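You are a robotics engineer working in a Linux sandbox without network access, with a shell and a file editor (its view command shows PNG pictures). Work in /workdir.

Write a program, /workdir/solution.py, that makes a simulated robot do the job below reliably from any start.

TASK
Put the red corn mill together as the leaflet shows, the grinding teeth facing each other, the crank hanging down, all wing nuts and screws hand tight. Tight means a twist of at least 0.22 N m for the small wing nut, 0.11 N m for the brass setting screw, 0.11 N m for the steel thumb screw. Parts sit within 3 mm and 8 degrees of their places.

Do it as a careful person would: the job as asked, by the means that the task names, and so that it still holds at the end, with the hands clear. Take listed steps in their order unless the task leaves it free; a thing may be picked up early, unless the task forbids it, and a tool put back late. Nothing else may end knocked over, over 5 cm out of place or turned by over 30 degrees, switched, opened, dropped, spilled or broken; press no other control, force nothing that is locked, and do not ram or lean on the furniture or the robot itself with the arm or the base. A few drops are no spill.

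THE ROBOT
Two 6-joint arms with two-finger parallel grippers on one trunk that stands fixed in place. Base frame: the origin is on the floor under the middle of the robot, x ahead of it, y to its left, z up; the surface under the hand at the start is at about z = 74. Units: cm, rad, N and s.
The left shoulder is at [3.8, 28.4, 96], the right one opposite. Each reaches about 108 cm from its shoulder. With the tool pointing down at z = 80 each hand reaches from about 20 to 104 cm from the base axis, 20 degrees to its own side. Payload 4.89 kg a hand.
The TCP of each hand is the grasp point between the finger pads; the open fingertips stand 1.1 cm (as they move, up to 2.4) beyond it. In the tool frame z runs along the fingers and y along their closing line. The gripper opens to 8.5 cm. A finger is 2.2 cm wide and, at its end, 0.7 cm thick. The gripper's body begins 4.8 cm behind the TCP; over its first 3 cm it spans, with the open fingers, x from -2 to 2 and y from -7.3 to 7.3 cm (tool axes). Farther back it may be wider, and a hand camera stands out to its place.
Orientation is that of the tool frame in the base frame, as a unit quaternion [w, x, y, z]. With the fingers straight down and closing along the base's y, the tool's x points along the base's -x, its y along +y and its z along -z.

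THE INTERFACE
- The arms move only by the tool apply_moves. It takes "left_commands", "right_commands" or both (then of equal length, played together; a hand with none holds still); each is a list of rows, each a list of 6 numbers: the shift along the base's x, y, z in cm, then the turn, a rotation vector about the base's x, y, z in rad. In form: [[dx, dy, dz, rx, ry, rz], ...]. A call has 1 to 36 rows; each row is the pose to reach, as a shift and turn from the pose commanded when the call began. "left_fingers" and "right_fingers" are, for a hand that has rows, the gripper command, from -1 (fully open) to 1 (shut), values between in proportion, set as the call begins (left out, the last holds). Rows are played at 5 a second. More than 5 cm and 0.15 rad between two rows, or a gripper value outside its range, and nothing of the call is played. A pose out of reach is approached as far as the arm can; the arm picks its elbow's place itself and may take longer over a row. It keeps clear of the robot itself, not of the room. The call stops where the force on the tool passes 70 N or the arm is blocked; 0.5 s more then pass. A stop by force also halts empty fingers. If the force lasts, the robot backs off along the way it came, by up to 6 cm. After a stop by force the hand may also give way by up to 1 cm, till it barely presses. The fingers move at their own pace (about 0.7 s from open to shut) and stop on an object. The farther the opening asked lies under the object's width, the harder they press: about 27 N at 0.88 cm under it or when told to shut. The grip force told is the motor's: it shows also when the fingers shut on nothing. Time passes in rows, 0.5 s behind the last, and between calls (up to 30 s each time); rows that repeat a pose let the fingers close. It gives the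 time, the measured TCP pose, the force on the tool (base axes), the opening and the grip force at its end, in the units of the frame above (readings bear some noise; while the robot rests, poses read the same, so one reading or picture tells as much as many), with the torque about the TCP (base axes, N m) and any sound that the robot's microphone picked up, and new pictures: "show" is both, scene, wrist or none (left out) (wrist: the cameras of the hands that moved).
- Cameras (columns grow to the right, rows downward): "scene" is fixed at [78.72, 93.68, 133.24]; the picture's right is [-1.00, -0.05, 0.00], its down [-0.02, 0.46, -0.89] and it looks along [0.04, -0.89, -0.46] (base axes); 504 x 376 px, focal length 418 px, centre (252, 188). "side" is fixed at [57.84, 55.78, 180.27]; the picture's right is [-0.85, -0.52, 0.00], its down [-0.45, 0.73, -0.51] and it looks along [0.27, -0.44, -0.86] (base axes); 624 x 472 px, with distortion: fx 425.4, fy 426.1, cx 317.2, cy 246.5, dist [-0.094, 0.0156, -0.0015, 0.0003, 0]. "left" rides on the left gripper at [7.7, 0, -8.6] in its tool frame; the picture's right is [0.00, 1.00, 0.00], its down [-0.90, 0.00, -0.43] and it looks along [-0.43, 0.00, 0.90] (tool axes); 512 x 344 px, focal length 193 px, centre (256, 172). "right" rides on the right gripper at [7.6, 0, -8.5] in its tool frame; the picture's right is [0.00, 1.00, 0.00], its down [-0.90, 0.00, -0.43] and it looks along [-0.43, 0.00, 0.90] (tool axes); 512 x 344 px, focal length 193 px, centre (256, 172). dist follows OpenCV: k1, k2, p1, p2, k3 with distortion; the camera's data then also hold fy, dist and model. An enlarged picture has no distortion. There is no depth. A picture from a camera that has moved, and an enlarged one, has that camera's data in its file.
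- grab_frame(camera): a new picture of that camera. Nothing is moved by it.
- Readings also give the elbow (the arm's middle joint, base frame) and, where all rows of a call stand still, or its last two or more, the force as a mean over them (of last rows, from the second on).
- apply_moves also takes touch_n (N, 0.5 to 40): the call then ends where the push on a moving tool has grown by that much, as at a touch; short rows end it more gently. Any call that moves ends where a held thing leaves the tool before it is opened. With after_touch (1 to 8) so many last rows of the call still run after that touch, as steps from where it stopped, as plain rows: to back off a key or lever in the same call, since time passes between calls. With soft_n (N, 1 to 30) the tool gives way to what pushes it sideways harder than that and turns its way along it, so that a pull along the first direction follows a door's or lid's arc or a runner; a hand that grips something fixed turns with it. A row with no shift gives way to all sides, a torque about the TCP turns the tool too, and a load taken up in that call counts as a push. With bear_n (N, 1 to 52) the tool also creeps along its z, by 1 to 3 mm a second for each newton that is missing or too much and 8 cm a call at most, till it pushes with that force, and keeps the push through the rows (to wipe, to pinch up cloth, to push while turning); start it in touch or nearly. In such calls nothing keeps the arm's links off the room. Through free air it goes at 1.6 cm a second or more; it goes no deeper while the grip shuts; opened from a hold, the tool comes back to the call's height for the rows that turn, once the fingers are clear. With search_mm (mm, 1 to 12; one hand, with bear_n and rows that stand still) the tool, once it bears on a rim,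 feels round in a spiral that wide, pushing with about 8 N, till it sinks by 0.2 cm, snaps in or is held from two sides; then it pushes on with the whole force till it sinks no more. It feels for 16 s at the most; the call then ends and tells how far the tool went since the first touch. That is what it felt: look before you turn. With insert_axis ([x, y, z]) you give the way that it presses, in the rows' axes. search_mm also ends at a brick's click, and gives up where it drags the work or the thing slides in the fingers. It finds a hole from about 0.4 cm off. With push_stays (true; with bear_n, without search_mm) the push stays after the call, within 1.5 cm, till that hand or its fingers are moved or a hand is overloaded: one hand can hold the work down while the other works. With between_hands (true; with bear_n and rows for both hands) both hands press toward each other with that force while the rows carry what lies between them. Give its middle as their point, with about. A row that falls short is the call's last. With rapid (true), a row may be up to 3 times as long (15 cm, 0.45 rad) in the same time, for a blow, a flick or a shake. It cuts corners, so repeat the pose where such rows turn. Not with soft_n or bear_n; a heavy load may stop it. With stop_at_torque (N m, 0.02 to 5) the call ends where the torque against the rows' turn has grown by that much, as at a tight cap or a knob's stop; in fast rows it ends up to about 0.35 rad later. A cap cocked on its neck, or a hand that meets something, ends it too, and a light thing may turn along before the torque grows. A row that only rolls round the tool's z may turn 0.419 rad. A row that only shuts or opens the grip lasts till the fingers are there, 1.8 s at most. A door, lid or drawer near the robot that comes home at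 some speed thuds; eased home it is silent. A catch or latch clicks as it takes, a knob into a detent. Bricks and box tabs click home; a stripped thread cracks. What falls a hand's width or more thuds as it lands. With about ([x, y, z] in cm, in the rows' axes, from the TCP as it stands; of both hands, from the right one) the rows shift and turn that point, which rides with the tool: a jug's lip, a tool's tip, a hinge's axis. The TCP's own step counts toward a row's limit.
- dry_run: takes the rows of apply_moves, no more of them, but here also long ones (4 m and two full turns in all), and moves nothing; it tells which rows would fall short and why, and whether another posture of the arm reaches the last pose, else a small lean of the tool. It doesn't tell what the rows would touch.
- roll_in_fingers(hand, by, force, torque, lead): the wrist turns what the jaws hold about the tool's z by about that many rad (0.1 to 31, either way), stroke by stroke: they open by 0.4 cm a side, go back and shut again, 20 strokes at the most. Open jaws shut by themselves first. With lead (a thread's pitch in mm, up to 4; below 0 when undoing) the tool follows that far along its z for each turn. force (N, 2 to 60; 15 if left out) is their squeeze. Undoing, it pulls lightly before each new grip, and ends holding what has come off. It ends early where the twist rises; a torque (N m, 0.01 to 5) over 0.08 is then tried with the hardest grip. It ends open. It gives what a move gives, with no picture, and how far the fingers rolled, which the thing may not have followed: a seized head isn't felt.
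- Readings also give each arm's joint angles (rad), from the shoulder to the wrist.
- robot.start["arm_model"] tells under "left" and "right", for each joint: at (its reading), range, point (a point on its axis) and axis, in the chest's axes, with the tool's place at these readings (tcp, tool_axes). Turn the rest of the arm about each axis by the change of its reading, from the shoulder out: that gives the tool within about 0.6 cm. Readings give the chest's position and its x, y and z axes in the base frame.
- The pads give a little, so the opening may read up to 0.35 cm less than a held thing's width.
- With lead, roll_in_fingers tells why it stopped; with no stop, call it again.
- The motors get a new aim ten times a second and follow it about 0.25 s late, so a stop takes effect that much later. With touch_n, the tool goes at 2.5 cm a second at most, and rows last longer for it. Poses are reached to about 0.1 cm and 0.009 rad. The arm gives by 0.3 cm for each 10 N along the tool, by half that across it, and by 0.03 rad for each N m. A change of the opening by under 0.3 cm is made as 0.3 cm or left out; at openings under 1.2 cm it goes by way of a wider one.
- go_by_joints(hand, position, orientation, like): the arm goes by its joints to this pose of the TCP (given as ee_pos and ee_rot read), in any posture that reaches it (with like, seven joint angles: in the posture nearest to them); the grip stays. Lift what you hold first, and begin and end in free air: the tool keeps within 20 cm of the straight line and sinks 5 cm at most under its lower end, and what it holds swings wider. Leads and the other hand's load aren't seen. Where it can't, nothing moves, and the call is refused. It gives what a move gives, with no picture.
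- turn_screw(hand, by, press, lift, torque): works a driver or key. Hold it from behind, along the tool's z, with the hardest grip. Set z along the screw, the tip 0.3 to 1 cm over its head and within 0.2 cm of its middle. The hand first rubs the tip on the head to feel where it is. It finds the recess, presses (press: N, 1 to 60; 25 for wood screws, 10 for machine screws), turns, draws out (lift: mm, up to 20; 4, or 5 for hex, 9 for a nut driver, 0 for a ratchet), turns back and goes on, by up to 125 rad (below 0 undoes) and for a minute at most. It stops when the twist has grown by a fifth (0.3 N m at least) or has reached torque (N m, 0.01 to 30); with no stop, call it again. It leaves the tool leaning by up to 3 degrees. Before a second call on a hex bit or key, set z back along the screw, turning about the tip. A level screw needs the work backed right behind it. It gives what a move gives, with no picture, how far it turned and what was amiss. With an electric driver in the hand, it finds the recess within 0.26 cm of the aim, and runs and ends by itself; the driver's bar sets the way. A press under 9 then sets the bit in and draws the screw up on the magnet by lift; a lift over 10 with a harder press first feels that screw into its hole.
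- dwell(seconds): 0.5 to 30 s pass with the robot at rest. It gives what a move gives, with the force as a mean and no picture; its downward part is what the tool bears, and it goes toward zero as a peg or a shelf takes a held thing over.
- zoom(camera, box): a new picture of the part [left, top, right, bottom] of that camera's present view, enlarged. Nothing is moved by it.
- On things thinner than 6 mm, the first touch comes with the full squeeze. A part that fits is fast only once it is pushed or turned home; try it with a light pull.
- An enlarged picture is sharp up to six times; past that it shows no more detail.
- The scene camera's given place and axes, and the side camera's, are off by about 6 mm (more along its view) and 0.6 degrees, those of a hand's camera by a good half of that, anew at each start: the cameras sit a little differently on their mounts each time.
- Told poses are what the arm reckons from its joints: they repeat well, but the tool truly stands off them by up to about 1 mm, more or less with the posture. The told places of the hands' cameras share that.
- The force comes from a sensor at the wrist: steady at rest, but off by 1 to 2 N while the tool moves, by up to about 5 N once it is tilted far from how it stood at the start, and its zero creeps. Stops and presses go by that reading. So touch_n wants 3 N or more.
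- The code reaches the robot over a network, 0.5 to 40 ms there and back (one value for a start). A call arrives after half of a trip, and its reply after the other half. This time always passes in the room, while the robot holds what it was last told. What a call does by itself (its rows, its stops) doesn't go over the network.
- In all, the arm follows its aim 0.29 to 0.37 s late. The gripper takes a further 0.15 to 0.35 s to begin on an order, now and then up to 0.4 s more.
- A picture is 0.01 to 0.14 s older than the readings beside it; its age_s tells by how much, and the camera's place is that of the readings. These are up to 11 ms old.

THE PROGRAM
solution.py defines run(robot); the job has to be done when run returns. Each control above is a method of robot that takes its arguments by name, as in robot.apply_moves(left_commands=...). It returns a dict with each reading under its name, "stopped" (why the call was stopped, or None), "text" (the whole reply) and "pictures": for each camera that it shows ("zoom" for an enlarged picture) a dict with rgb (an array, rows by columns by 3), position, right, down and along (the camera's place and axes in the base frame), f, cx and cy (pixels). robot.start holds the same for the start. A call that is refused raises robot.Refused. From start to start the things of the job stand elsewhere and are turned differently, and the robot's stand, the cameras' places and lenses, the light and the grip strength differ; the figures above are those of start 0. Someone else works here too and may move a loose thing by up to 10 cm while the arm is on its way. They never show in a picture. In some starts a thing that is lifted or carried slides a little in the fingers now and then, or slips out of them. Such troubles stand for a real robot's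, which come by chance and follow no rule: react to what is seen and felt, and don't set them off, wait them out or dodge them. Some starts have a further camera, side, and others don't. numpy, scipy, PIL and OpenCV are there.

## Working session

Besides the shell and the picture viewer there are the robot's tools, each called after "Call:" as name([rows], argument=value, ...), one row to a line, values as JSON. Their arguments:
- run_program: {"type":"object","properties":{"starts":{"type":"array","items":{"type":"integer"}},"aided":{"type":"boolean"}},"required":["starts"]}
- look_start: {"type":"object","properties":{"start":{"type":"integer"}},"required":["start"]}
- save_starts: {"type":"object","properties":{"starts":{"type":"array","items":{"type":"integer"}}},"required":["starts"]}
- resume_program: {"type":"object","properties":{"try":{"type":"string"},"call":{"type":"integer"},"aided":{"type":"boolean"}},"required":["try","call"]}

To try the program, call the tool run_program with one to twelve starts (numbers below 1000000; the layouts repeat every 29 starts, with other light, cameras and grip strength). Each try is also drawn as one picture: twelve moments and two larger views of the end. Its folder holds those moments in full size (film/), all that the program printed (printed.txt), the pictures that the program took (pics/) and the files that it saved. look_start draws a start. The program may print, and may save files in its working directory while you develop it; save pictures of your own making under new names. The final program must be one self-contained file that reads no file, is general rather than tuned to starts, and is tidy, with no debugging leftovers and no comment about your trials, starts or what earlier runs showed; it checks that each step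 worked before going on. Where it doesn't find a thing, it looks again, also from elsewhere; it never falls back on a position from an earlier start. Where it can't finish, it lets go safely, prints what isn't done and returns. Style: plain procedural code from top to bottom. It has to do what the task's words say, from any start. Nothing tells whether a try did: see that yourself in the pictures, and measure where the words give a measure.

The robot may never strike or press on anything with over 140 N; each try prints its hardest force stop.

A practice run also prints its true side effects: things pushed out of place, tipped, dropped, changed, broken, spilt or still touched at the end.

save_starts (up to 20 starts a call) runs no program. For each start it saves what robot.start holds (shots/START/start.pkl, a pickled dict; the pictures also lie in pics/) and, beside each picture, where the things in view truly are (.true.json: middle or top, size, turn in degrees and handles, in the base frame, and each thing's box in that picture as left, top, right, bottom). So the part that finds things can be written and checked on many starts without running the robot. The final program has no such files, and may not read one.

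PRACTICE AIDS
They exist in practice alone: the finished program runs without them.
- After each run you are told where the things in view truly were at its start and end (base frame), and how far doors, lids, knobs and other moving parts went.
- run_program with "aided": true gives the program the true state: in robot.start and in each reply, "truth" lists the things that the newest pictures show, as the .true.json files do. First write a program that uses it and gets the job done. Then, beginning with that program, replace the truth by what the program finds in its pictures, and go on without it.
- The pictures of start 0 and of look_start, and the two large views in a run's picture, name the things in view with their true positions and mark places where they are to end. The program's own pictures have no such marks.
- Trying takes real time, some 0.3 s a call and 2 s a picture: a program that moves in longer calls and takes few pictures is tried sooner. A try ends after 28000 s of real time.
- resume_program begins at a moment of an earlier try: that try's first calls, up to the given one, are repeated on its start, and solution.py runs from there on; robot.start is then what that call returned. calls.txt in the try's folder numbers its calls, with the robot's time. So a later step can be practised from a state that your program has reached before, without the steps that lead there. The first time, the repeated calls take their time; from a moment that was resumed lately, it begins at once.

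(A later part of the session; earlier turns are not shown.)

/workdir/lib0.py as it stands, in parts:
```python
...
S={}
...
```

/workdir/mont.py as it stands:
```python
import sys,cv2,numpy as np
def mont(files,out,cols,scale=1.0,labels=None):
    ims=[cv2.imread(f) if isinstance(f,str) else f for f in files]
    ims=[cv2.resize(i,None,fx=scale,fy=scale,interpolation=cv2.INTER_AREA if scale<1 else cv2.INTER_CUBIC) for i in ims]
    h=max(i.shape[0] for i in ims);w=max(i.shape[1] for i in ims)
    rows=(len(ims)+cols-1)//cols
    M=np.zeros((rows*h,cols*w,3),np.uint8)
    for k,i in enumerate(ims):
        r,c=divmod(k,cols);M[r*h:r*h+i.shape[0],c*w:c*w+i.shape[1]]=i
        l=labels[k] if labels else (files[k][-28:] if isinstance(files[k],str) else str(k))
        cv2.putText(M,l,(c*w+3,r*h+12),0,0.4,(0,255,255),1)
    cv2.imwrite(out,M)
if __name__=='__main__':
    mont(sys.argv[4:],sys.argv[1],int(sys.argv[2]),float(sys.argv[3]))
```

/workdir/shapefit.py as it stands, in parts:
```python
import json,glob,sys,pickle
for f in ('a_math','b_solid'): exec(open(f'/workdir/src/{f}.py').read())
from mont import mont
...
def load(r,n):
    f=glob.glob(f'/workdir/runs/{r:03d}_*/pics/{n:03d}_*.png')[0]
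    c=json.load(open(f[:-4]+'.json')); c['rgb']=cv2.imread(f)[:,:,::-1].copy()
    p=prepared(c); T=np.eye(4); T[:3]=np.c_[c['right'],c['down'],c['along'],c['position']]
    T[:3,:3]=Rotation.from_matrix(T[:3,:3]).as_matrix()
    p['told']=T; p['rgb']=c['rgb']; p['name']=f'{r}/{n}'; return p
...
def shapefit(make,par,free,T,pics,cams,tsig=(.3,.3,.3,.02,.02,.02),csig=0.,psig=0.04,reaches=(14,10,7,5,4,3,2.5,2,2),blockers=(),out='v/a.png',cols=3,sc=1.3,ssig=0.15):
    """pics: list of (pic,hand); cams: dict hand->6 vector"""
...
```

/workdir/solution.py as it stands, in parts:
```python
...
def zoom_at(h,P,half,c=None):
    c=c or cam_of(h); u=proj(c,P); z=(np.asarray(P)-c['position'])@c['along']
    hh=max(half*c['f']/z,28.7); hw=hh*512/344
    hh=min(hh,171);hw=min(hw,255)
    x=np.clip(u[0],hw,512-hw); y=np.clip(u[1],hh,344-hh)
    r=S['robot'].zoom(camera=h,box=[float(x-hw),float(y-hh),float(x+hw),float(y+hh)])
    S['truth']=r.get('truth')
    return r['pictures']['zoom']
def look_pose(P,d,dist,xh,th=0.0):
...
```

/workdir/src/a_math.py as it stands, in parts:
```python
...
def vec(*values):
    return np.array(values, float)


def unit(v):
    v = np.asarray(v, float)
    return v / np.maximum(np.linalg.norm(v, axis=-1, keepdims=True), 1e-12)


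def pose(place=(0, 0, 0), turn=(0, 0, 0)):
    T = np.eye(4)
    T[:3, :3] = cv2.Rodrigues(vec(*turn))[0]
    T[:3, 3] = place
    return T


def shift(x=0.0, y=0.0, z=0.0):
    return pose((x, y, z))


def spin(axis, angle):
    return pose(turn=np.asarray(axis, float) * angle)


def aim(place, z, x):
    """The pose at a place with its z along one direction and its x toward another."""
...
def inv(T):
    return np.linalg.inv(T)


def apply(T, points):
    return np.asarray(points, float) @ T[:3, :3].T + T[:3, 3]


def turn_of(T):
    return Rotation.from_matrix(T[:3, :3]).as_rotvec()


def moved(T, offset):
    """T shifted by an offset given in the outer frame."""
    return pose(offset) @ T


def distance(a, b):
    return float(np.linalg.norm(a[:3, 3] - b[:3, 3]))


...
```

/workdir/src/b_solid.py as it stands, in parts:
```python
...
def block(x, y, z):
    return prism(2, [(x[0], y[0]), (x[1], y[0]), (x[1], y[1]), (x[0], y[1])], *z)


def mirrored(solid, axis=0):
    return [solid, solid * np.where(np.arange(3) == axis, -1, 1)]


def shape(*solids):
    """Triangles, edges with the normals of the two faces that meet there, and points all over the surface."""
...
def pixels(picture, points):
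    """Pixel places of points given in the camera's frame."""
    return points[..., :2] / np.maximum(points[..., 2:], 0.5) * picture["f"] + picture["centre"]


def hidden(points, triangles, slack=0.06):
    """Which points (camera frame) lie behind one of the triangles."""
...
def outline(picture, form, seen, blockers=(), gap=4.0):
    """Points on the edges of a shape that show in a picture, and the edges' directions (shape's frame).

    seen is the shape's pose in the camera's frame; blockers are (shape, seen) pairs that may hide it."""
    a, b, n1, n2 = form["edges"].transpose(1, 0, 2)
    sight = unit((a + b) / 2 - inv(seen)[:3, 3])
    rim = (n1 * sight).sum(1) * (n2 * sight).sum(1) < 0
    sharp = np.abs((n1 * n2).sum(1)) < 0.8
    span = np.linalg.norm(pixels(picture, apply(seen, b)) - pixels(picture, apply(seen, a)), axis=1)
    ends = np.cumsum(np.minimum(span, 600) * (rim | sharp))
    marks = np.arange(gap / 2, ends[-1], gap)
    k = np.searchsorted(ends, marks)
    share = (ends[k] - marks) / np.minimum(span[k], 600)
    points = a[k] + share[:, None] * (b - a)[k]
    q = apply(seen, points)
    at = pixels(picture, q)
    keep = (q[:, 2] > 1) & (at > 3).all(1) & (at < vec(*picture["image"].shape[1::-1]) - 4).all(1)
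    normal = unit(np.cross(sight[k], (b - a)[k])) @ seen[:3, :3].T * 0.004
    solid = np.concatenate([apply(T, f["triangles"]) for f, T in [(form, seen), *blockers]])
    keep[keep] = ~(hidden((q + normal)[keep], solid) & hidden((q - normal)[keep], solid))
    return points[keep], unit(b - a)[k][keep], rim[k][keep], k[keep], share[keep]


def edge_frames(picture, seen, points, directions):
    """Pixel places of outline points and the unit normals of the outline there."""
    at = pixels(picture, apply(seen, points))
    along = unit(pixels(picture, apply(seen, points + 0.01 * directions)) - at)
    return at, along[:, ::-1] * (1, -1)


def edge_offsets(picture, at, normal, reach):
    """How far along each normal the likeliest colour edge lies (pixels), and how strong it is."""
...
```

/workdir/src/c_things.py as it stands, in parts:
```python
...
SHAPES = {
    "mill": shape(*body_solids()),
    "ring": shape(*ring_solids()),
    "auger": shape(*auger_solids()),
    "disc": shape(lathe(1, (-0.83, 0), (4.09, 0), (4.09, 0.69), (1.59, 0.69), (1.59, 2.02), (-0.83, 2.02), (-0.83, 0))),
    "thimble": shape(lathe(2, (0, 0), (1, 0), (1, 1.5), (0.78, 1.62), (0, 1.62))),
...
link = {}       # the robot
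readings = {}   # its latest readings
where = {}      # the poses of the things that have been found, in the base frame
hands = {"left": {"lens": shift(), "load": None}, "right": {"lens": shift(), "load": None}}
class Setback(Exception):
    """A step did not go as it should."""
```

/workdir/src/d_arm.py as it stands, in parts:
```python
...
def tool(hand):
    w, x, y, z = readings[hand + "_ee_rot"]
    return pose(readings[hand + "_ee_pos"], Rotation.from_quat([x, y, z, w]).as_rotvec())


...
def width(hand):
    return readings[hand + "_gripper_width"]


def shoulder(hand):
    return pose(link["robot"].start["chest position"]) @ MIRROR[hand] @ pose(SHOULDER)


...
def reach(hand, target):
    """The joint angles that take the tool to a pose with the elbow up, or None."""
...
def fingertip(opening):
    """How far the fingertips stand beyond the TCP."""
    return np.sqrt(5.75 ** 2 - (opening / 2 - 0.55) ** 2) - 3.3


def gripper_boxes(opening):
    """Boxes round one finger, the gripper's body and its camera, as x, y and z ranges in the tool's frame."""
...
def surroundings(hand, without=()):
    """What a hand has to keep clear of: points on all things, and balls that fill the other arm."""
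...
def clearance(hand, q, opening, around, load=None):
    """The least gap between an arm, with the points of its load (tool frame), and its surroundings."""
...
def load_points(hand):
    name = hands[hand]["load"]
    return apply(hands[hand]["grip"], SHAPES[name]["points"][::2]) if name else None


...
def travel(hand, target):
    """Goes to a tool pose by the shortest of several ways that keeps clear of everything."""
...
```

```bash
cd /workdir; cat > src/e_see.py <<'E'
# ---------------------------------------------------------------- looking and measuring

def told_pose(raw):
    return aim(raw["position"], raw["along"], raw["right"])


def camera(hand):
    return tool(hand) @ hands[hand]["mount"] @ hands[hand]["lens"]


def snapshot(hand, points):
    """An enlarged picture of what a hand's camera sees round some points."""
    plain = link["robot"].start["pictures"][hand]
    size = vec(*plain["rgb"].shape[1::-1])
    at = np.clip(pixels({"f": plain["f"], "centre": vec(plain["cx"], plain["cy"])}, apply(inv(camera(hand)), points)),
                 0, size)
    half = size * np.clip((np.ptp(at, axis=0) / size).max() / 2 + 0.025, 1 / 12, 0.5)
    middle = np.clip((at.min(0) + at.max(0)) / 2, half, size - half)
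    raw = call("zoom", camera=hand, box=np.r_[middle - half, middle + half].tolist())["pictures"]["zoom"]
    boxes = gripper_boxes(width(hand) + 0.1)[:7]
    fingers = shape(*[solid for box in boxes for solid in mirrored(block(*box), 1)])
    return {**prepared(raw), "hand": hand, "told": told_pose(raw),
            "fingers": (fingers, inv(hands[hand]["mount"] @ hands[hand]["lens"]))}


def eye(picture):
    return picture["told"] @ hands[picture["hand"]]["lens"]


def points_of(name, T=None):
    return apply(where[name] if T is None else T, SHAPES[name]["points"])


def blockers(picture, name):
    """The fingers and the other things that could hide a part of a thing, with their poses in the camera's frame."""
    view = inv(eye(picture))
    return [picture["fingers"]] + [(SHAPES[other], view @ T) for other, T in where.items() if other != name]


def adjust(sights, spread, reaches):
    """Finds the parameters with which outlines lie best on the pictures' edges.

    sights(x) gives (picture, name, pose in the camera's frame) for parameters x, which lie within about
    spread of zero. Also gives the share of each outline that was found."""
    spread = np.maximum(spread, 1e-5)
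    x = np.zeros(len(spread))
    for reach_px in reaches:
        matrix, pull, found = np.diag(spread ** -2), -x / spread ** 2, []
        nudged = [sights(x + 1e-4 * step) for step in np.eye(len(x))]
        for k, (picture, name, seen) in enumerate(sights(x)):
            points, directions = outline(picture, SHAPES[name], seen, blockers(picture, name))
            if len(points) < 12:
                found.append(np.zeros(0))
                continue
            at, normal = edge_frames(picture, seen, points, directions)
            offset, strength = edge_offsets(picture, at, normal, reach_px)
            slopes = np.stack([((pixels(picture, apply(other[k][2], points)) - at) * normal).sum(1)
                               for other in nudged], 1) / 1e-4
            weight = strength ** 2 / (strength ** 2 + 16) / (1 + (2.5 * offset / reach_px) ** 2) ** 2 / 4
            matrix += slopes.T @ (slopes * weight[:, None])
            pull += slopes.T @ (weight * offset)
            found.append((np.abs(offset) < 1.3) & (strength > 2))
        x = x + np.linalg.solve(matrix, pull)
    return x, [float(f.mean()) if len(f) else 0.0 for f in found]


def nudge(x):
    return pose(x[:3], x[3:])


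def narrowing(picture, T, doubt):
    """Search widths in pixels, from one that covers a doubt in cm down to the finest."""
    first = np.clip(doubt * picture["f"] / distance(eye(picture), T), 4, 40)
    return np.r_[np.geomspace(first, 2.5, int(2 + 2.5 * np.log(first))), 2, 2]


def measure(name, guess, pictures, spread, doubt=0.3, frame=None):
    """The pose of a thing near a guess, and the share of its outline found; spread is along the frame's axes."""
    frame = guess if frame is None else frame

    def placed(x):
        return frame @ nudge(x) @ inv(frame) @ guess

    x, found = adjust(lambda x: [(p, name, inv(eye(p)) @ placed(x)) for p in pictures], vec(*spread),
                      narrowing(pictures[-1], guess, doubt))
    note(name, placed(x), guess, found, pictures)
    return placed(x), found[-1]


def view_poses(hand, point, direction, away, sides):
    """Tool poses from which the camera sees a point along a direction, above the fingers."""
    lens = hands[hand]["mount"] @ hands[hand]["lens"]
    place = vec(*point) - unit(direction) * away
    return [aim(place, direction, np.cross(direction, side)) @ spin(X, -0.2) @ inv(lens) for side in sides]


def go_to_any(hand, targets):
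    """Travels to the first of some tool poses that is within reach and clear of everything."""
    around = surroundings(hand)
    for target in targets:
        q = reach(hand, target)
        if q is not None and clearance(hand, q, width(hand), around, load_points(hand)) > 1.5:
            try:
                return travel(hand, target)
            except Setback as trouble:
                print(trouble)
    raise Setback(f"the {hand} hand finds no place to look from")


def place_mill(T):
    where.update(mill=T, board=T, backdrop=T)
    link["table"] = T[2, 3] - 16.5


def calibrate():
    """Looks at the mill from several sides to find its pose and how the cameras truly sit on the hands."""
    pictures = []
    for hand, side in (("left", 1), ("right", -1)):
        mill = where["mill"]
        body = points_of("mill")
        body = body[body[:, 2] > mill[2, 3] - 4]
        for direction, up in (((0.8, -0.5, -0.8), (0, -1, 0)), ((0.1, -0.35, -1), (-1, 0, 0)),
                              ((0.25, -1, -0.55), (0, 1, 0)), ((0.5, -0.7, -0.45), (0, 0, 1))):
            direction, up = vec(*direction) * (1, side, 1), vec(*up) * (1, side, 1)
            go_to_any(hand, [T for away in (24, 28, 33)
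                             for T in view_poses(hand, apply(mill, (0, -4, 1)), direction, away, [up, Z, -X])])
            pictures.append(snapshot(hand, body))
            if len(pictures) == 1:
                place_mill(measure("mill", mill, pictures, (1, 1, 0.3, 0.01, 0.01, 0.05), 1.5)[0])
        park(hand)
    mill = where["mill"]

    def sights(x):
        lenses = {"left": nudge(x[6:12]), "right": nudge(x[12:])}
        return [(p, "mill", inv(p["told"] @ lenses[p["hand"]]) @ mill @ nudge(x[:6])) for p in pictures]

    x, found = adjust(sights, np.tile(vec(0.5, 0.5, 0.5, 0.01, 0.01, 0.01), 3), narrowing(pictures[0], mill, 1.5))
    hands["left"]["lens"], hands["right"]["lens"] = nudge(x[6:12]), nudge(x[12:])
    place_mill(mill @ nudge(x[:6]))
    note("mill", where["mill"], mill, found, pictures); print(x[6:].reshape(2, 6))


def park(hand):
    side = 1 if hand == "left" else -1
    travel(hand, aim((52, 30 * side, link["table"] + 38), -Z, -X))


E
python3 - <<'E'
s=open('/workdir/src/b_solid.py').read()
s=s.replace('''    solid = np.concatenate([apply(T, f["triangles"]) for f, T in [(form, seen), *blockers]])
    keep[keep] = ~(hidden((q + normal)[keep], solid) & hidden((q - normal)[keep], solid))
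    return points[keep], unit(b - a)[k][keep], rim[k][keep], k[keep], share[keep]
''','''    if keep.any():
        solid = np.concatenate([apply(T, f["triangles"]) for f, T in [(form, seen), *blockers]])
        corners = pixels(picture, solid)
        solid = solid[(corners.max(1) > at[keep].min(0)).all(1) & (corners.min(1) < at[keep].max(0)).all(1)
                      & (solid[..., 2].min(1) < q[:, 2].max())]
        keep[keep] = ~(hidden((q + normal)[keep], solid) & hidden((q - normal)[keep], solid))
    return points[keep], unit(b - a)[k][keep]
''')
open('/workdir/src/b_old.py','w').write(open('/workdir/src/b_solid.py').read())
open('/workdir/src/b_solid.py','w').write(s)
s=open('/workdir/shapefit.py').read().replace("'b_solid'","'b_old'"); open('/workdir/shapefit.py','w').write(s)
E
cat > src/y_dev.py <<'E'
# ---------------------------------------------------------------- development aids
import pickle, time, traceback, base64, os
np.set_printoptions(precision=3, suppress=True, linewidth=200)
DEV = {"n": 0, "pic": 0, "truth": {}, "verbose": False}
_call = call


def call(control, **arguments):
    reply = _call(control, **arguments)
    DEV["n"] += 1
    for t in reply.get("truth") or []:
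        DEV["truth"].setdefault(t["name"], []).append(t)
    if reply.get("stopped") or DEV["verbose"] or "heard" in reply["text"] or "sound" in reply["text"]:
        hs = [h for h in hands if h + "_commands" in arguments or arguments.get("hand") == h]
        for h in hs:
            print(f"  #{DEV['n']} t={reply['time_s']:.0f} {h[0]} p", vec(*reply[h + "_ee_pos"]), "F", reply[h + "_force"], "T", reply[h + "_torque"],
                  "w", reply[h + "_gripper_width"], reply[h + "_finger_force"], "|", reply.get("stopped"), "|",
                  " ".join(l for l in reply["text"].split("\n") if not l.startswith(("left_", "right_", "chest", "time_s", "truth")))[:300])
    return reply


def note(name, T, guess, found, pictures):
    d = inv(guess) @ T
    rel = inv(where["mill"]) @ T if "mill" in where else T
    print(f"  #{DEV['n']} fit {name}: at {T[:3,3].round(2)} mill-rel {rel[:3,3].round(2)} {turn_of(rel).round(3)} moved {(T-guess)[:3,3].round(2)} {turn_of(d).round(3)} found {np.round(found,2)} [{DEV['pic']}]")
    ims = []
    for p in pictures:
        if "canvas" not in p:
            p["canvas"] = p["rgb"][:, :, ::-1].copy(); p["id"] = DEV["pic"]; DEV["pic"] += 1
        seen = inv(eye(p)) @ T
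        pts = outline(p, SHAPES[name], seen, blockers(p, name))[0]
        im = p["canvas"]
        for u in pixels(p, apply(seen, pts)) + 0.5:
            im[int(u[1]), int(u[0])] = (0, 255, 0) if name != "mill" else (255, 255, 0)
        cv2.imwrite(f"fit{p['id']:03d}.png", im)


_prepared = prepared
def prepared(raw):
    return {**_prepared(raw), "rgb": np.asarray(raw["rgb"])}


def save(tag):
    state = dict(where=where, hands=hands, link={k: v for k, v in link.items() if k != "robot"}, n=DEV["n"], pic=DEV["pic"], start=link["robot"].start)
    pickle.dump(state, open(f"state_{tag}.pkl", "wb"))
    print(f"== saved {tag} at call {DEV['n']} t={readings['time_s']} cpu={time.process_time():.0f}")


class Proxy:
    def __init__(self, robot, start):
        self._r, self.start = robot, start
    def __getattr__(self, k):
        return getattr(self._r, k)


def restore(robot, path):
    state = pickle.load(open(path, "rb"))
    where.update(state["where"]); hands.update(state["hands"]); link.update(state["link"])
    DEV["n"], DEV["pic"] = state["n"], state["pic"] + 100
    link["robot"] = Proxy(robot, state["start"])
    readings.update(state["start"]); readings.update(robot.start)
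    if "left_ee_pos" not in robot.start:
        call("dwell", seconds=0.5)


def fresh(robot):
    link.update(robot=robot, table=74.0)
    readings.update(robot.start)
    for t in robot.start.get("truth") or []:
        DEV["truth"].setdefault(t["name"], []).append(t)
    for hand in hands:
        hands[hand]["mount"] = inv(tool(hand)) @ told_pose(robot.start["pictures"][hand])


def from_truth():
    tr = {k: v for k, v in DEV["truth"].items()}
    def flat(t, z, yaw=0):
        return pose((*t["centre"][:2], z), (0, 0, np.radians(t["yaw"] + yaw)))
    where["ring"] = shift(80.5, 34.5, 79.05); where["disc"] = shift(80.5, 27.6, 79.1)
    where["auger"] = shift(70.2, 34.35, 77.8) @ spin(Y, 0.096); where["guard"] = shift(70.5, 3.45, 77.05) @ spin(X, -0.047)
    where["setting screw"] = shift(91.5, 24.2, 75.2) @ spin(Z, np.pi / 2); where["thumb screw"] = shift(70.5, -14.5, 75.2) @ spin(Z, np.pi / 2)
    for n in list(where):
        if n + " holder" in SHAPES: where[n + " holder"] = where[n]
    where["thimble"] = flat(tr["brass thrust thimble"][0], 75); where["collar"] = flat(tr["brass shaft collar"][0], 75)
    where["yoke"] = flat(tr["bridge yoke"][0], 76.1, -90) @ shift(y=-0.19)
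    where["hopper"] = flat(tr["funnel hopper"][0], 74); where["cover"] = flat(tr["wooden hopper cover"][0], 74)
    where["crank"] = flat(tr["mill crank"][0], 75.4, 90) @ shift(5.5, 3.45, 0) @ spin(Y, np.pi / 2)
    nuts = []
    for t in tr["small wing nut"]:
        if all(np.hypot(*(vec(*t["centre"]) - n["centre"])[:2]) > 1 for n in nuts): nuts.append(t)
    print(nuts)
    for n, t in zip(("first wing nut", "second wing nut"), nuts):
        where[n] = flat(t, 75, 0)


E
cat > x1.py <<'E'
def run(robot):
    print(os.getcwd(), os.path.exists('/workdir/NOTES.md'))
    fresh(robot)
    place_mill(shift(85.5, 0.3, 90.5)); from_truth()
    calibrate()
    save("cal")
E
cat > mk.sh <<'E'
#!/bin/bash
cd /workdir
cat src/a_math.py src/b_solid.py src/c_things.py src/d_arm.py src/e_see.py $(ls src/[f-x]_*.py 2>/dev/null) src/y_dev.py "$@" > solution.py
python3 -m py_compile solution.py
E
./mk.sh x1.py; python3 -c "
import json
for t in json.load(open('shots/0/pics/000_side.true.json'))['things']: print(t)"
```

```text
{'name': 'notched grinding ring', 'centre': [80.5, 34.9, 79.0], 'size': [8.0, 8.0, 0.8], 'yaw': 90.0, 'tilt': 90, 'foot_top_z': [75.0, 83.0], 'box': [269, 344, 298, 366]}
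{'name': 'feed auger', 'centre': [70.2, 27.4, 77.8], 'size': [4.0, 4.0, 20.8], 'yaw': 0.0, 'tilt': 90, 'foot_top_z': [75.6, 79.9], 'box': [311, 318, 357, 391]}
{'name': 'hubbed grinding disc', 'centre': [80.5, 28.6, 79.1], 'size': [8.1, 8.1, 2.1], 'yaw': 90.0, 'tilt': 90, 'foot_top_z': [75.0, 83.1], 'box': [284, 321, 313, 343]}
{'name': 'brass thrust thimble', 'centre': [78.0, -6.7, 75.8], 'size': [2.0, 2.0, 1.6], 'yaw': -76.0, 'tilt': 0, 'foot_top_z': [75.0, 76.6], 'box': [368, 238, 375, 246]}
{'name': 'bridge yoke', 'centre': [84.0, 20.2, 76.1], 'size': [2.1, 13.3, 1.4], 'yaw': 91.0, 'tilt': 90, 'foot_top_z': [75.0, 77.1], 'box': [282, 291, 326, 320]}
{'name': 'brass shaft collar', 'centre': [74.9, -12.8, 75.4], 'size': [2.7, 2.7, 0.9], 'yaw': -56.0, 'tilt': 0, 'foot_top_z': [75.0, 75.9], 'box': [385, 227, 395, 237]}
{'name': 'mill crank', 'centre': [73.2, -27.7, 75.4], 'size': [9.0, 2.8, 15.6], 'yaw': -76.0, 'tilt': 90, 'foot_top_z': [74.0, 76.8], 'box': [389, 192, 443, 217]}
{'name': 'arched plate guard', 'centre': [70.5, 5.0, 77.6], 'size': [4.6, 8.3, 4.8], 'yaw': -90.0, 'tilt': 3, 'foot_top_z': [75.1, 80.1], 'box': [358, 274, 390, 300]}
{'name': 'funnel hopper', 'centre': [69.1, -45.0, 79.4], 'size': [12.3, 12.3, 10.8], 'yaw': -95.0, 'tilt': 0, 'foot_top_z': [74.0, 84.8], 'box': [436, 135, 478, 177]}
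{'name': 'wooden hopper cover', 'centre': [101.1, -34.1, 76.0], 'size': [13.0, 13.0, 4.1], 'yaw': -60.0, 'tilt': 0, 'foot_top_z': [74.0, 78.1], 'box': [329, 138, 368, 169]}
{'name': 'small wing nut', 'centre': [87.0, 27.2, 75.9], 'size': [3.4, 1.6, 1.9], 'yaw': -93.0, 'tilt': 0, 'foot_top_z': [75.0, 76.9], 'box': [275, 315, 284, 327]}
{'name': 'small wing nut', 'centre': [90.9, 31.3, 75.9], 'size': [3.4, 1.6, 1.9], 'yaw': -108.0, 'tilt': 0, 'foot_top_z': [75.0, 76.9], 'box': [252, 321, 264, 331]}
{'name': 'brass setting screw', 'centre': [91.5, 24.2, 77.2], 'size': [4.0, 1.5, 4.0], 'yaw': -90.0, 'tilt': 0, 'foot_top_z': [75.2, 79.2], 'box': [266, 293, 277, 307]}
{'name': 'steel thumb screw', 'centre': [70.5, -14.5, 77.2], 'size': [2.8, 1.3, 4.0], 'yaw': -90.0, 'tilt': 0, 'foot_top_z': [75.2, 79.2], 'box': [405, 225, 411, 235]}
```

Call:
run_program(starts=[0], aided=true)

```text
start 0: the program ran to its end; ended at 50 s after 21 calls; force stops 0; side effects: none; picture: runs/007_start0/film.png
truly, at the start (base frame, cm): notched grinding ring middle [80.5, 34.9, 79.0], turned 90.0 degrees; feed auger middle [70.2, 27.4, 77.8], turned 0.0 degrees; hubbed grinding disc middle [80.5, 28.6, 79.1], turned 90.0 degrees; brass thrust thimble middle [78.0, -6.7, 75.8], turned -76.0 degrees; bridge yoke middle [84.0, 20.2, 76.1], turned 91.0 degrees; brass shaft collar middle [74.9, -12.8, 75.4], turned -56.0 degrees; mill crank middle [73.2, -27.7, 75.4], turned -76.0 degrees; arched plate guard middle [70.5, 5.0, 77.6], turned -90.0 degrees; funnel hopper middle [69.1, -45.0, 79.4], turned -95.0 degrees; wooden hopper cover middle [101.1, -34.1, 76.0], turned -60.0 degrees; small wing nut middle [87.0, 27.2, 75.9], turned -93.0 degrees; small wing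 nut middle [90.9, 31.3, 75.9], turned -108.0 degrees; brass setting screw middle [91.5, 24.2, 77.2], turned -90.0 degrees; steel thumb screw middle [70.5, -14.5, 77.2], turned -90.0 degrees
truly, at the end (base frame, cm): notched grinding ring middle [80.5, 34.9, 79.0], turned 90.0 degrees; feed auger middle [70.2, 27.4, 77.8], turned 0.0 degrees; hubbed grinding disc middle [80.5, 28.6, 79.1], turned 90.0 degrees; brass thrust thimble middle [78.0, -6.7, 75.8], turned -76.0 degrees; bridge yoke middle [84.0, 20.2, 76.1], turned 91.0 degrees; brass shaft collar middle [74.9, -12.8, 75.4], turned -56.0 degrees; mill crank middle [73.2, -27.7, 75.4], turned -76.0 degrees; arched plate guard middle [70.5, 5.0, 77.6], turned -90.0 degrees; funnel hopper middle [69.1, -45.0, 79.4], turned -95.0 degrees; wooden hopper cover middle [101.1, -34.1, 76.0], turned -60.0 degrees; small wing nut middle [87.0, 27.2, 75.9], turned -93.0 degrees; small wing nut middle [90.9, 31.3, 75.9], turned -108.0 degrees; brass setting screw middle [91.5, 24.2, 77.2], turned -90.0 degrees; steel thumb screw middle [70.5, -14.5, 77.2], turned -90.0 degrees
/workdir/runs/007_start0 True
[{'name': 'small wing nut', 'centre': [87.0, 27.2, 75.9], 'size': [3.4, 1.6, 1.9], 'yaw': -93.0, 'tilt': 0, 'foot_top_z': [75.0, 76.9]}, {'name': 'small wing nut', 'centre': [90.9, 31.3, 75.9], 'size': [3.4, 1.6, 1.9], 'yaw': -108.0, 'tilt': 0, 'foot_top_z': [75.0, 76.9]}]
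  #2 fit mill: at [85.77  0.56 90.15] mill-rel [ 0.27  0.26 -0.35] [ 0.005  0.003 -0.   ] moved [ 0.27  0.26 -0.35] [ 0.005  0.003 -0.   ] found [0.81] [0]
  #21 fit mill: at [85.51  0.34 90.5 ] mill-rel [0. 0. 0.] [-0. -0.  0.] moved [-0.26 -0.22  0.35] [-0.006 -0.001 -0.001] found [0.72 0.82 0.4  0.8  0.78 0.82 0.79 0.8 ] [1]
[[-0.095 -0.15  -0.424  0.005 -0.001 -0.005]
 [-0.076  0.197 -0.982  0.001 -0.008 -0.003]]
== saved cal at call 21 t=50.3 cpu=7
```

```bash
cd /workdir; ls runs/007_start0; python3 mont.py v/a.png 4 0.8 runs/007_start0/fit00*.png
```

```text
calls.txt
film
film.png
fit000.png
fit001.png
fit002.png
fit003.png
fit004.png
fit005.png
fit006.png
fit007.png
pics
printed.txt
solution.py
state_cal.pkl
```

View /workdir/v/a.png

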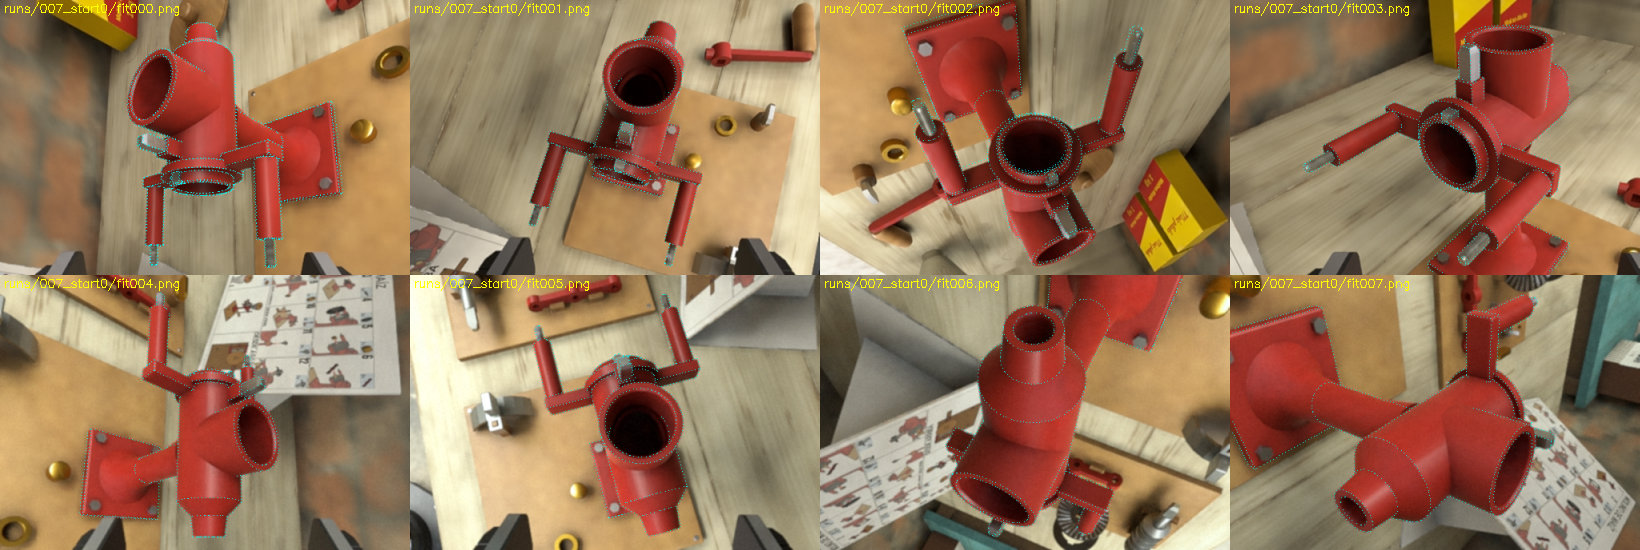

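```bash
cd /workdir; cat > ol.py <<'E'
# offline helpers on the current sources
import glob,json,sys,types,subprocess,os
for f in sorted(glob.glob('/workdir/src/[a-y]_*.py')):
    if 'b_old' not in f: exec(open(f).read())
from mont import mont
def rundir(r): return glob.glob(f'/workdir/runs/{r:03d}_*')[0]
def ostate(r,tag):
    st=pickle.load(open(f'{rundir(r)}/state_{tag}.pkl','rb')); where.clear(); where.update(st['where']); hands.update(st['hands']); link.update(st['link'])
    link['robot']=types.SimpleNamespace(start=st['start']); readings.update(st['start']); readings.update(st.get('readings',{})); return st
def opic(r,n,hand,w=8.5):
    f=glob.glob(f'{rundir(r)}/pics/{n:03d}_*.png')[0]
    raw=json.load(open(f[:-4]+'.json')); raw['rgb']=cv2.imread(f)[:,:,::-1].copy()
    boxes = gripper_boxes(w + 0.1)[:7]
    fingers = shape(*[solid for box in boxes for solid in mirrored(block(*box), 1)])
    return {**prepared(raw), "hand": hand, "told": told_pose(raw),"fingers": (fingers, inv(hands[hand]["mount"] @ hands[hand]["lens"])),'age':raw.get('age_s')}
os.makedirs('/workdir/v/o',exist_ok=True); os.chdir('/workdir/v/o')
E
ls runs/007_start0/pics | head -30; cat runs/007_start0/calls.txt | tr '\n' ';'; python3 - <<'E'
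exec(open('/workdir/ol.py').read())
ostate(7,'cal')
fs=sorted(glob.glob(rundir(7)+'/pics/*zoom.png'))
for i,f in enumerate(fs):
    p=opic(7,int(f.split('/')[-1][:3]),'left' if i<4 else 'right'); print(p['age'])
    measure('mill',where['mill'],[p],(.2,.2,.2,.003,.003,.003),.4)
E
```

```text
000_left.json
000_left.png
000_right.json
000_right.png
000_scene.json
000_scene.png
000_side.json
000_side.png
002_zoom.json
002_zoom.png
005_zoom.json
005_zoom.png
009_zoom.json
009_zoom.png
013_zoom.json
013_zoom.png
017_zoom.json
017_zoom.png
020_zoom.json
020_zoom.png
024_zoom.json
024_zoom.png
026_zoom.json
026_zoom.png
1 3.8 s apply_moves;2 3.8 s zoom;3 7.2 s apply_moves;4 7.2 s zoom;5 11.2 s apply_moves;6 15.0 s apply_moves;7 15.0 s zoom;8 19.4 s apply_moves;9 23.7 s apply_moves;10 23.7 s zoom;11 29.1 s apply_moves;12 32.8 s apply_moves;13 32.8 s zoom;14 35.4 s apply_moves;15 35.4 s zoom;16 39.3 s apply_moves;17 43.2 s apply_moves;18 43.2 s zoom;19 47.3 s apply_moves;20 47.3 s zoom;21 50.3 s apply_moves;0.039
  #0 fit mill: at [85.56  0.36 90.54] mill-rel [0.05 0.02 0.04] [-0.002 -0.003  0.001] moved [0.05 0.02 0.04] [-0.002 -0.003  0.001] found [0.82] [0]
0.043
  #0 fit mill: at [85.51  0.33 90.56] mill-rel [ 0.01 -0.    0.06] [0.001 0.001 0.002] moved [ 0.01 -0.    0.06] [0.001 0.001 0.002] found [0.85] [1]
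0.036
  #0 fit mill: at [85.53  0.29 90.65] mill-rel [ 0.02 -0.04  0.14] [0.    0.001 0.001] moved [ 0.02 -0.04  0.14] [0.    0.001 0.001] found [0.76] [2]
0.021
  #0 fit mill: at [85.52  0.31 90.48] mill-rel [ 0.01 -0.03 -0.03] [-0.  0.  0.] moved [ 0.01 -0.03 -0.03] [-0.  0.  0.] found [0.79] [3]
0.039
  #0 fit mill: at [85.51  0.35 90.5 ] mill-rel [ 0.01  0.01 -0.01] [-0.    -0.001  0.001] moved [ 0.01  0.01 -0.01] [-0.    -0.001  0.001] found [0.79] [4]
0.02
  #0 fit mill: at [85.49  0.33 90.48] mill-rel [-0.02 -0.01 -0.02] [-0.001  0.002 -0.   ] moved [-0.02 -0.01 -0.02] [-0.001  0.002 -0.   ] found [0.85] [5]
0.036
  #0 fit mill: at [85.49  0.32 90.52] mill-rel [-0.02 -0.02  0.01] [0.    0.001 0.   ] moved [-0.02 -0.02  0.01] [0.    0.001 0.   ] found [0.8] [6]
0.033
  #0 fit mill: at [85.49  0.35 90.49] mill-rel [-0.02  0.01 -0.01] [-0.    -0.002  0.002] moved [-0.02  0.01 -0.01] [-0.    -0.002  0.002] found [0.82] [7]
```

```bash
cd /workdir; python3 - <<'E'
s=open('src/e_see.py').read()
s=s.replace('''        lenses = {"left": nudge(x[6:12]), "right": nudge(x[12:])}
        return [(p, "mill", inv(p["told"] @ lenses[p["hand"]]) @ mill @ nudge(x[:6])) for p in pictures]

    x, found = adjust(sights, np.tile(vec(0.5, 0.5, 0.5, 0.01, 0.01, 0.01), 3), narrowing(pictures[0], mill, 1.5))
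    hands["left"]["lens"], hands["right"]["lens"] = nudge(x[6:12]), nudge(x[12:])
''','''        lenses = {"left": nudge(x[6:12]), "right": nudge(x[12:18])}
        return [(p, "mill", inv(moved(p["told"], sag) @ lenses[p["hand"]]) @ mill @ nudge(x[:6]))
                for p, sag in zip(pictures, x[18:].reshape(-1, 3))]

    spread = np.r_[np.tile(vec(0.5, 0.5, 0.5, 0.01, 0.01, 0.01), 3), np.full(3 * len(pictures), 0.04)]
    x, found = adjust(sights, spread, narrowing(pictures[0], mill, 1.5))
    hands["left"]["lens"], hands["right"]["lens"] = nudge(x[6:12]), nudge(x[12:18])
''').replace("print(x[6:].reshape(2, 6))","print(x[6:18].reshape(2, 6), x[18:].reshape(-1, 3).T)")
open('src/e_see.py','w').write(s)
s=open('src/y_dev.py').read()
s=s.replace('start=link["robot"].start)','start=link["robot"].start, readings={k: v for k, v in readings.items() if k != "pictures"})')
open('src/y_dev.py','w').write(s)
E
cat > src/f_grips.py <<'E'
# ---------------------------------------------------------------- how each part is taken

def pinch(tip, toward, side, thickness):
    """A tool pose with the fingertips at a point; side is where the camera goes."""
    return aim(vec(*tip) - unit(toward) * fingertip(thickness), toward, vec(*side))


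def leaning(tip, axis, degrees, side, thickness):
    """Grips from above that lean about an axis, with the camera toward a side or away from it."""
    return [pinch(tip, apply(spin(axis, np.radians(d)), -Z), sign * side, thickness)
            for sign in (1, -1) for d in degrees]


def turns(axis, count):
    return [spin(axis, 2 * np.pi * k / count) for k in range(count)]


def part(hand, thickness, opening, lift, grips, alike=(shift(),)):
    """thickness is what the fingers hold; alike lists the turns that leave the part looking the same."""
    return {"hand": hand, "thickness": thickness, "opening": opening, "lift": lift, "grips": grips, "alike": alike}


PARTS = {
    "ring": part("left", 0.8, 2.4, 4, [spin(Y, -np.radians(d)) @ pinch((0, 0.39, 3.3), -Z, side, 0.8)
                                       for d in (38, 45, 32) for side in (-X, X)]),
    "auger": part("left", 3.98, 5.6, 4, leaning((0, -5.0, -1.2), X, (-15, -22), Y, 3.98)),
    "disc": part("left", 3.18, 4.8, 4, leaning((0, 1.5, -0.75), X, (-35, -42), Y, 3.18)),
    "thimble": part("left", 2, 3.4, 3, leaning((0, 0, 0.5), Y, (15, -15, 22, -22), X, 2)[:4], turns(Z, 12)),
    "yoke": part("left", 1.41, 2.8, 3, leaning((0, 0.195, 0.2), Y, (-20, -28), X, 1.41)),
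    "first wing nut": part("left", 0.45, 2.4, 3, [pinch((0, 0, 1.08), -Z, X, 0.45)], turns(Z, 2)),
    "second wing nut": part("left", 0.45, 2.4, 3, [pinch((0, 0, 1.08), -Z, X, 0.45)], turns(Z, 2)),
    "setting screw": part("left", 0.56, 2.4, 4, [pinch((0, 0, 2.6), -Z, X, 0.56)], turns(Z, 2)),
    "collar": part("right", 2.78, 4, 3, leaning((0, 0, 0.3), Y, (8, -8), X, 2.78)[:2], turns(Z, 12)),
    "crank": part("right", 0.8, 2.6, 4, [pinch((0.6, 0, -5), apply(spin(Y, np.radians(d)), X), side, 0.8)
                                         for d in (30, 36) for side in (Z, -Z)]),
    "thumb screw": part("right", 0.56, 2.4, 4, [pinch((0, 0, 2.6), -Z, X, 0.56)], turns(Z, 2)),
    "guard": part("left", 0.98, 2.6, 4, leaning((0, 2.4, 1.4), X, (-20, -28), Y, 0.98)),
    "hopper": part("right", 0.31, 2.4, 4, [pinch((0, 6, 9.3), -Z, side, 0.31) for side in (X, -X)], turns(Z, 24)),
    "cover": part("right", 2.5, 4.4, 3, leaning((0, 0, 2.5), Y, (35, -35, 42, -42), X, 2.5)[:4], turns(Z, 24)),
}


E
cat > t2.py <<'E'
exec(open('/workdir/ol.py').read())
ostate(7,'cal')
for h,s in (('left',1),('right',-1)):
    q=reach(h,aim((52,30*s,112),-Z,-X)); readings[h+'_joint angles']=list(np.insert(q,2,0))
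for name,P in PARTS.items():
    h=P['hand']; ar=surroundings(h,[name]); pick=where[name]
    seat=where['mill']@SEATS[name]
    print(name)
    for i,G in enumerate(P['grips']):
        def ev(T,w):
            q=reach(h,T); return (None if q is None else round(float(clearance(h,q,w,ar)),2)),q
        a=[ev(pick@S@G,P['opening']) for S in P['alike']]; b=[ev(seat@S@G,P['thickness']+.5) for S in P['alike']]
        best=lambda l:max([x for x in l if x[0] is not None],key=lambda x:x[0],default=(None,None))
        print('  ',i,'pick',best(a),sum(x[0] is not None for x in a),'seat',best(b),sum(x[0] is not None for x in b))
    where[name]=seat
E
python3 t2.py
```

```text
ring
   0 pick (3.7, array([-0.113,  0.658,  1.918,  3.236,  1.501, -0.089])) 1 seat (0.22, array([0.421, 0.78 , 1.264, 2.663, 1.823, 0.339])) 1
   1 pick (None, None) 0 seat (0.22, array([ 0.421,  0.78 ,  1.264,  2.663,  1.823, -2.803])) 1
   2 pick (3.7, array([-0.119,  0.707,  1.975,  3.464,  1.487, -0.084])) 1 seat (0.21, array([0.437, 0.788, 1.348, 2.871, 1.872, 0.319])) 1
   3 pick (None, None) 0 seat (0.21, array([ 0.437,  0.788,  1.348,  2.871,  1.872, -2.823])) 1
   4 pick (3.7, array([-0.108,  0.633,  1.853,  3.043,  1.514, -0.092])) 1 seat (0.21, array([0.407, 0.79 , 1.172, 2.483, 1.78 , 0.35 ])) 1
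   5 pick (None, None) 0 seat (0.21, array([ 0.407,  0.79 ,  1.172,  2.483,  1.78 , -2.792])) 1
auger
   0 pick (0.9, array([-0.115,  0.666,  1.633,  2.174,  1.322, -1.689])) 1 seat (-0.45, array([ 0.313,  1.148,  0.407,  1.636,  1.32 , -1.249])) 1
   1 pick (1.13, array([-0.162,  0.673,  1.645,  2.158,  1.207, -1.743])) 1 seat (-0.45, array([ 0.279,  1.084,  0.567,  1.76 ,  1.201, -1.272])) 1
   2 pick (0.9, array([-0.115,  0.666,  1.633,  2.174,  1.322,  1.453])) 1 seat (-0.45, array([0.313, 1.148, 0.407, 1.636, 1.32 , 1.892])) 1
   3 pick (1.13, array([-0.162,  0.673,  1.645,  2.158,  1.207,  1.398])) 1 seat (-0.45, array([0.279, 1.084, 0.567, 1.76 , 1.201, 1.869])) 1
disc
   0 pick (1.55, array([-0.212,  0.838,  1.356,  2.047,  0.976, -1.828])) 1 seat (0.73, array([ 0.141,  0.946,  0.891,  1.933,  0.965, -1.401])) 1
   1 pick (1.43, array([-0.246,  0.862,  1.35 ,  1.996,  0.864, -1.896])) 1 seat (0.82, array([ 0.11 ,  0.943,  0.951,  1.991,  0.842, -1.425])) 1
   2 pick (1.55, array([-0.212,  0.838,  1.356,  2.047,  0.976,  1.314])) 1 seat (0.73, array([0.141, 0.946, 0.891, 1.933, 0.965, 1.741])) 1
   3 pick (1.43, array([-0.246,  0.862,  1.35 ,  1.996,  0.864,  1.245])) 1 seat (0.82, array([0.11 , 0.943, 0.951, 1.991, 0.842, 1.717])) 1
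thimble
   0 pick (0.32, array([0.517, 1.117, 0.824, 2.016, 1.822, 1.275])) 9 seat (0.3, array([-0.002,  1.022,  1.106,  2.115,  0.261,  1.56 ])) 7
   1 pick (-0.23, array([ 0.517,  1.117,  0.824,  2.016,  1.822, -1.867])) 9 seat (0.3, array([-0.002,  1.022,  1.106,  2.115,  0.261, -1.582])) 7
   2 pick (0.22, array([0.552, 1.122, 0.848, 2.07 , 1.942, 1.301])) 8 seat (0.19, array([0.011, 0.989, 1.092, 2.105, 0.383, 1.598])) 6
   3 pick (0.22, array([ 0.552,  1.122,  0.848,  2.07 ,  1.942, -1.841])) 8 seat (0.19, array([ 0.011,  0.989,  1.092,  2.105,  0.383, -1.544])) 6
yoke
   0 pick (None, None) 0 seat (-0.29, array([ 0.314,  0.838,  1.042,  2.213,  1.675, -2.847])) 1
   1 pick (None, None) 0 seat (-0.3, array([ 0.327,  0.802,  1.184,  2.452,  1.72 , -2.851])) 1
   2 pick (0.63, array([0.122, 0.858, 1.432, 2.636, 1.618, 0.131])) 1 seat (-0.29, array([0.314, 0.838, 1.042, 2.213, 1.675, 0.295])) 1
   3 pick (0.57, array([0.129, 0.858, 1.532, 2.874, 1.639, 0.13 ])) 1 seat (-0.3, array([0.327, 0.802, 1.184, 2.452, 1.72 , 0.291])) 1
first wing nut
   0 pick (0.81, array([0.017, 0.995, 1.008, 2.003, 1.571, 1.536])) 2 seat (0.49, array([-0.061,  1.08 ,  0.899,  0.389,  0.062,  1.553])) 2
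second wing nut
   0 pick (0.51, array([-0.032,  1.085,  0.827,  1.912,  1.571,  1.225])) 2 seat (None, None) 0
setting screw
   0 pick (0.84, array([ 0.051,  1.126,  0.699,  1.825,  1.571, -1.52 ])) 2 seat (0.96, array([-0.06 ,  1.277,  0.495,  0.182,  0.061,  1.552])) 2
collar
   0 pick (0.28, array([ 0.202,  0.792,  1.487,  2.409,  1.518, -0.388])) 12 seat (0.48, array([-0.137,  1.254,  0.502,  0.457,  0.266,  1.315])) 6
   1 pick (0.28, array([0.202, 0.792, 1.487, 2.409, 1.518, 2.753])) 12 seat (0.48, array([-0.15 ,  1.069,  0.922,  0.573,  0.009,  1.725])) 6
crank
   0 pick (None, None) 0 seat (None, None) 0
   1 pick (0.29, array([ 0.094,  1.032,  0.93 ,  1.444,  1.646, -0.13 ])) 1 seat (0.8, array([0.224, 0.909, 1.609, 3.553, 1.766, 0.113])) 1
   2 pick (None, None) 0 seat (None, None) 0
   3 pick (-0.36, array([ 0.098,  1.126,  0.759,  1.261,  1.656, -0.118])) 1 seat (0.37, array([0.219, 0.862, 1.598, 3.39 , 1.749, 0.13 ])) 1
thumb screw
   0 pick (0.84, array([0.211, 0.709, 1.514, 2.223, 1.571, 1.782])) 2 seat (0.96, array([ 0.164,  0.914,  0.699,  1.611,  1.572, -2.976])) 2
guard
   0 pick (2.1, array([ 0.186,  0.732,  1.546,  2.355,  1.182, -1.369])) 1 seat (1.06, array([ 0.23 ,  0.997,  0.546,  1.625,  1.23 , -1.328])) 1
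   1 pick (2.24, array([ 0.138,  0.738,  1.593,  2.412,  1.041, -1.411])) 1 seat (0.92, array([ 0.191,  0.949,  0.682,  1.729,  1.09 , -1.357])) 1
   2 pick (2.1, array([0.186, 0.732, 1.546, 2.355, 1.182, 1.773])) 1 seat (1.06, array([0.23 , 0.997, 0.546, 1.625, 1.23 , 1.814])) 1
   3 pick (2.24, array([0.138, 0.738, 1.593, 2.412, 1.041, 1.731])) 1 seat (0.92, array([0.191, 0.949, 0.682, 1.729, 1.09 , 1.785])) 1
hopper
   0 pick (4.0, array([-0.246,  0.617,  1.511,  2.128,  1.571, -1.729])) 23 seat (4.0, array([0.324, 0.966, 0.354, 1.318, 1.572, 2.42 ])) 9
   1 pick (4.0, array([-0.246,  0.617,  1.511,  2.128,  1.571,  1.412])) 23 seat (4.0, array([ 0.324,  0.966,  0.354,  1.318,  1.572, -0.722])) 9
cover
   0 pick (2.03, array([0.026, 1.183, 0.892, 2.613, 1.875, 0.465])) 10 seat (3.23, array([0.377, 0.701, 1.001, 2.212, 1.921, 0.547])) 10
   1 pick (2.03, array([ 0.026,  1.183,  0.892,  2.613,  1.875, -2.677])) 9 seat (3.23, array([ 0.377,  0.701,  1.001,  2.212,  1.921, -2.594])) 9
   2 pick (1.91, array([0.043, 1.194, 0.954, 2.798, 1.938, 0.441])) 10 seat (3.14, array([0.398, 0.683, 1.106, 2.406, 1.994, 0.523])) 10
   3 pick (1.91, array([ 0.043,  1.194,  0.954,  2.798,  1.938, -2.7  ])) 9 seat (3.14, array([ 0.398,  0.683,  1.106,  2.406,  1.994, -2.618])) 9
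```

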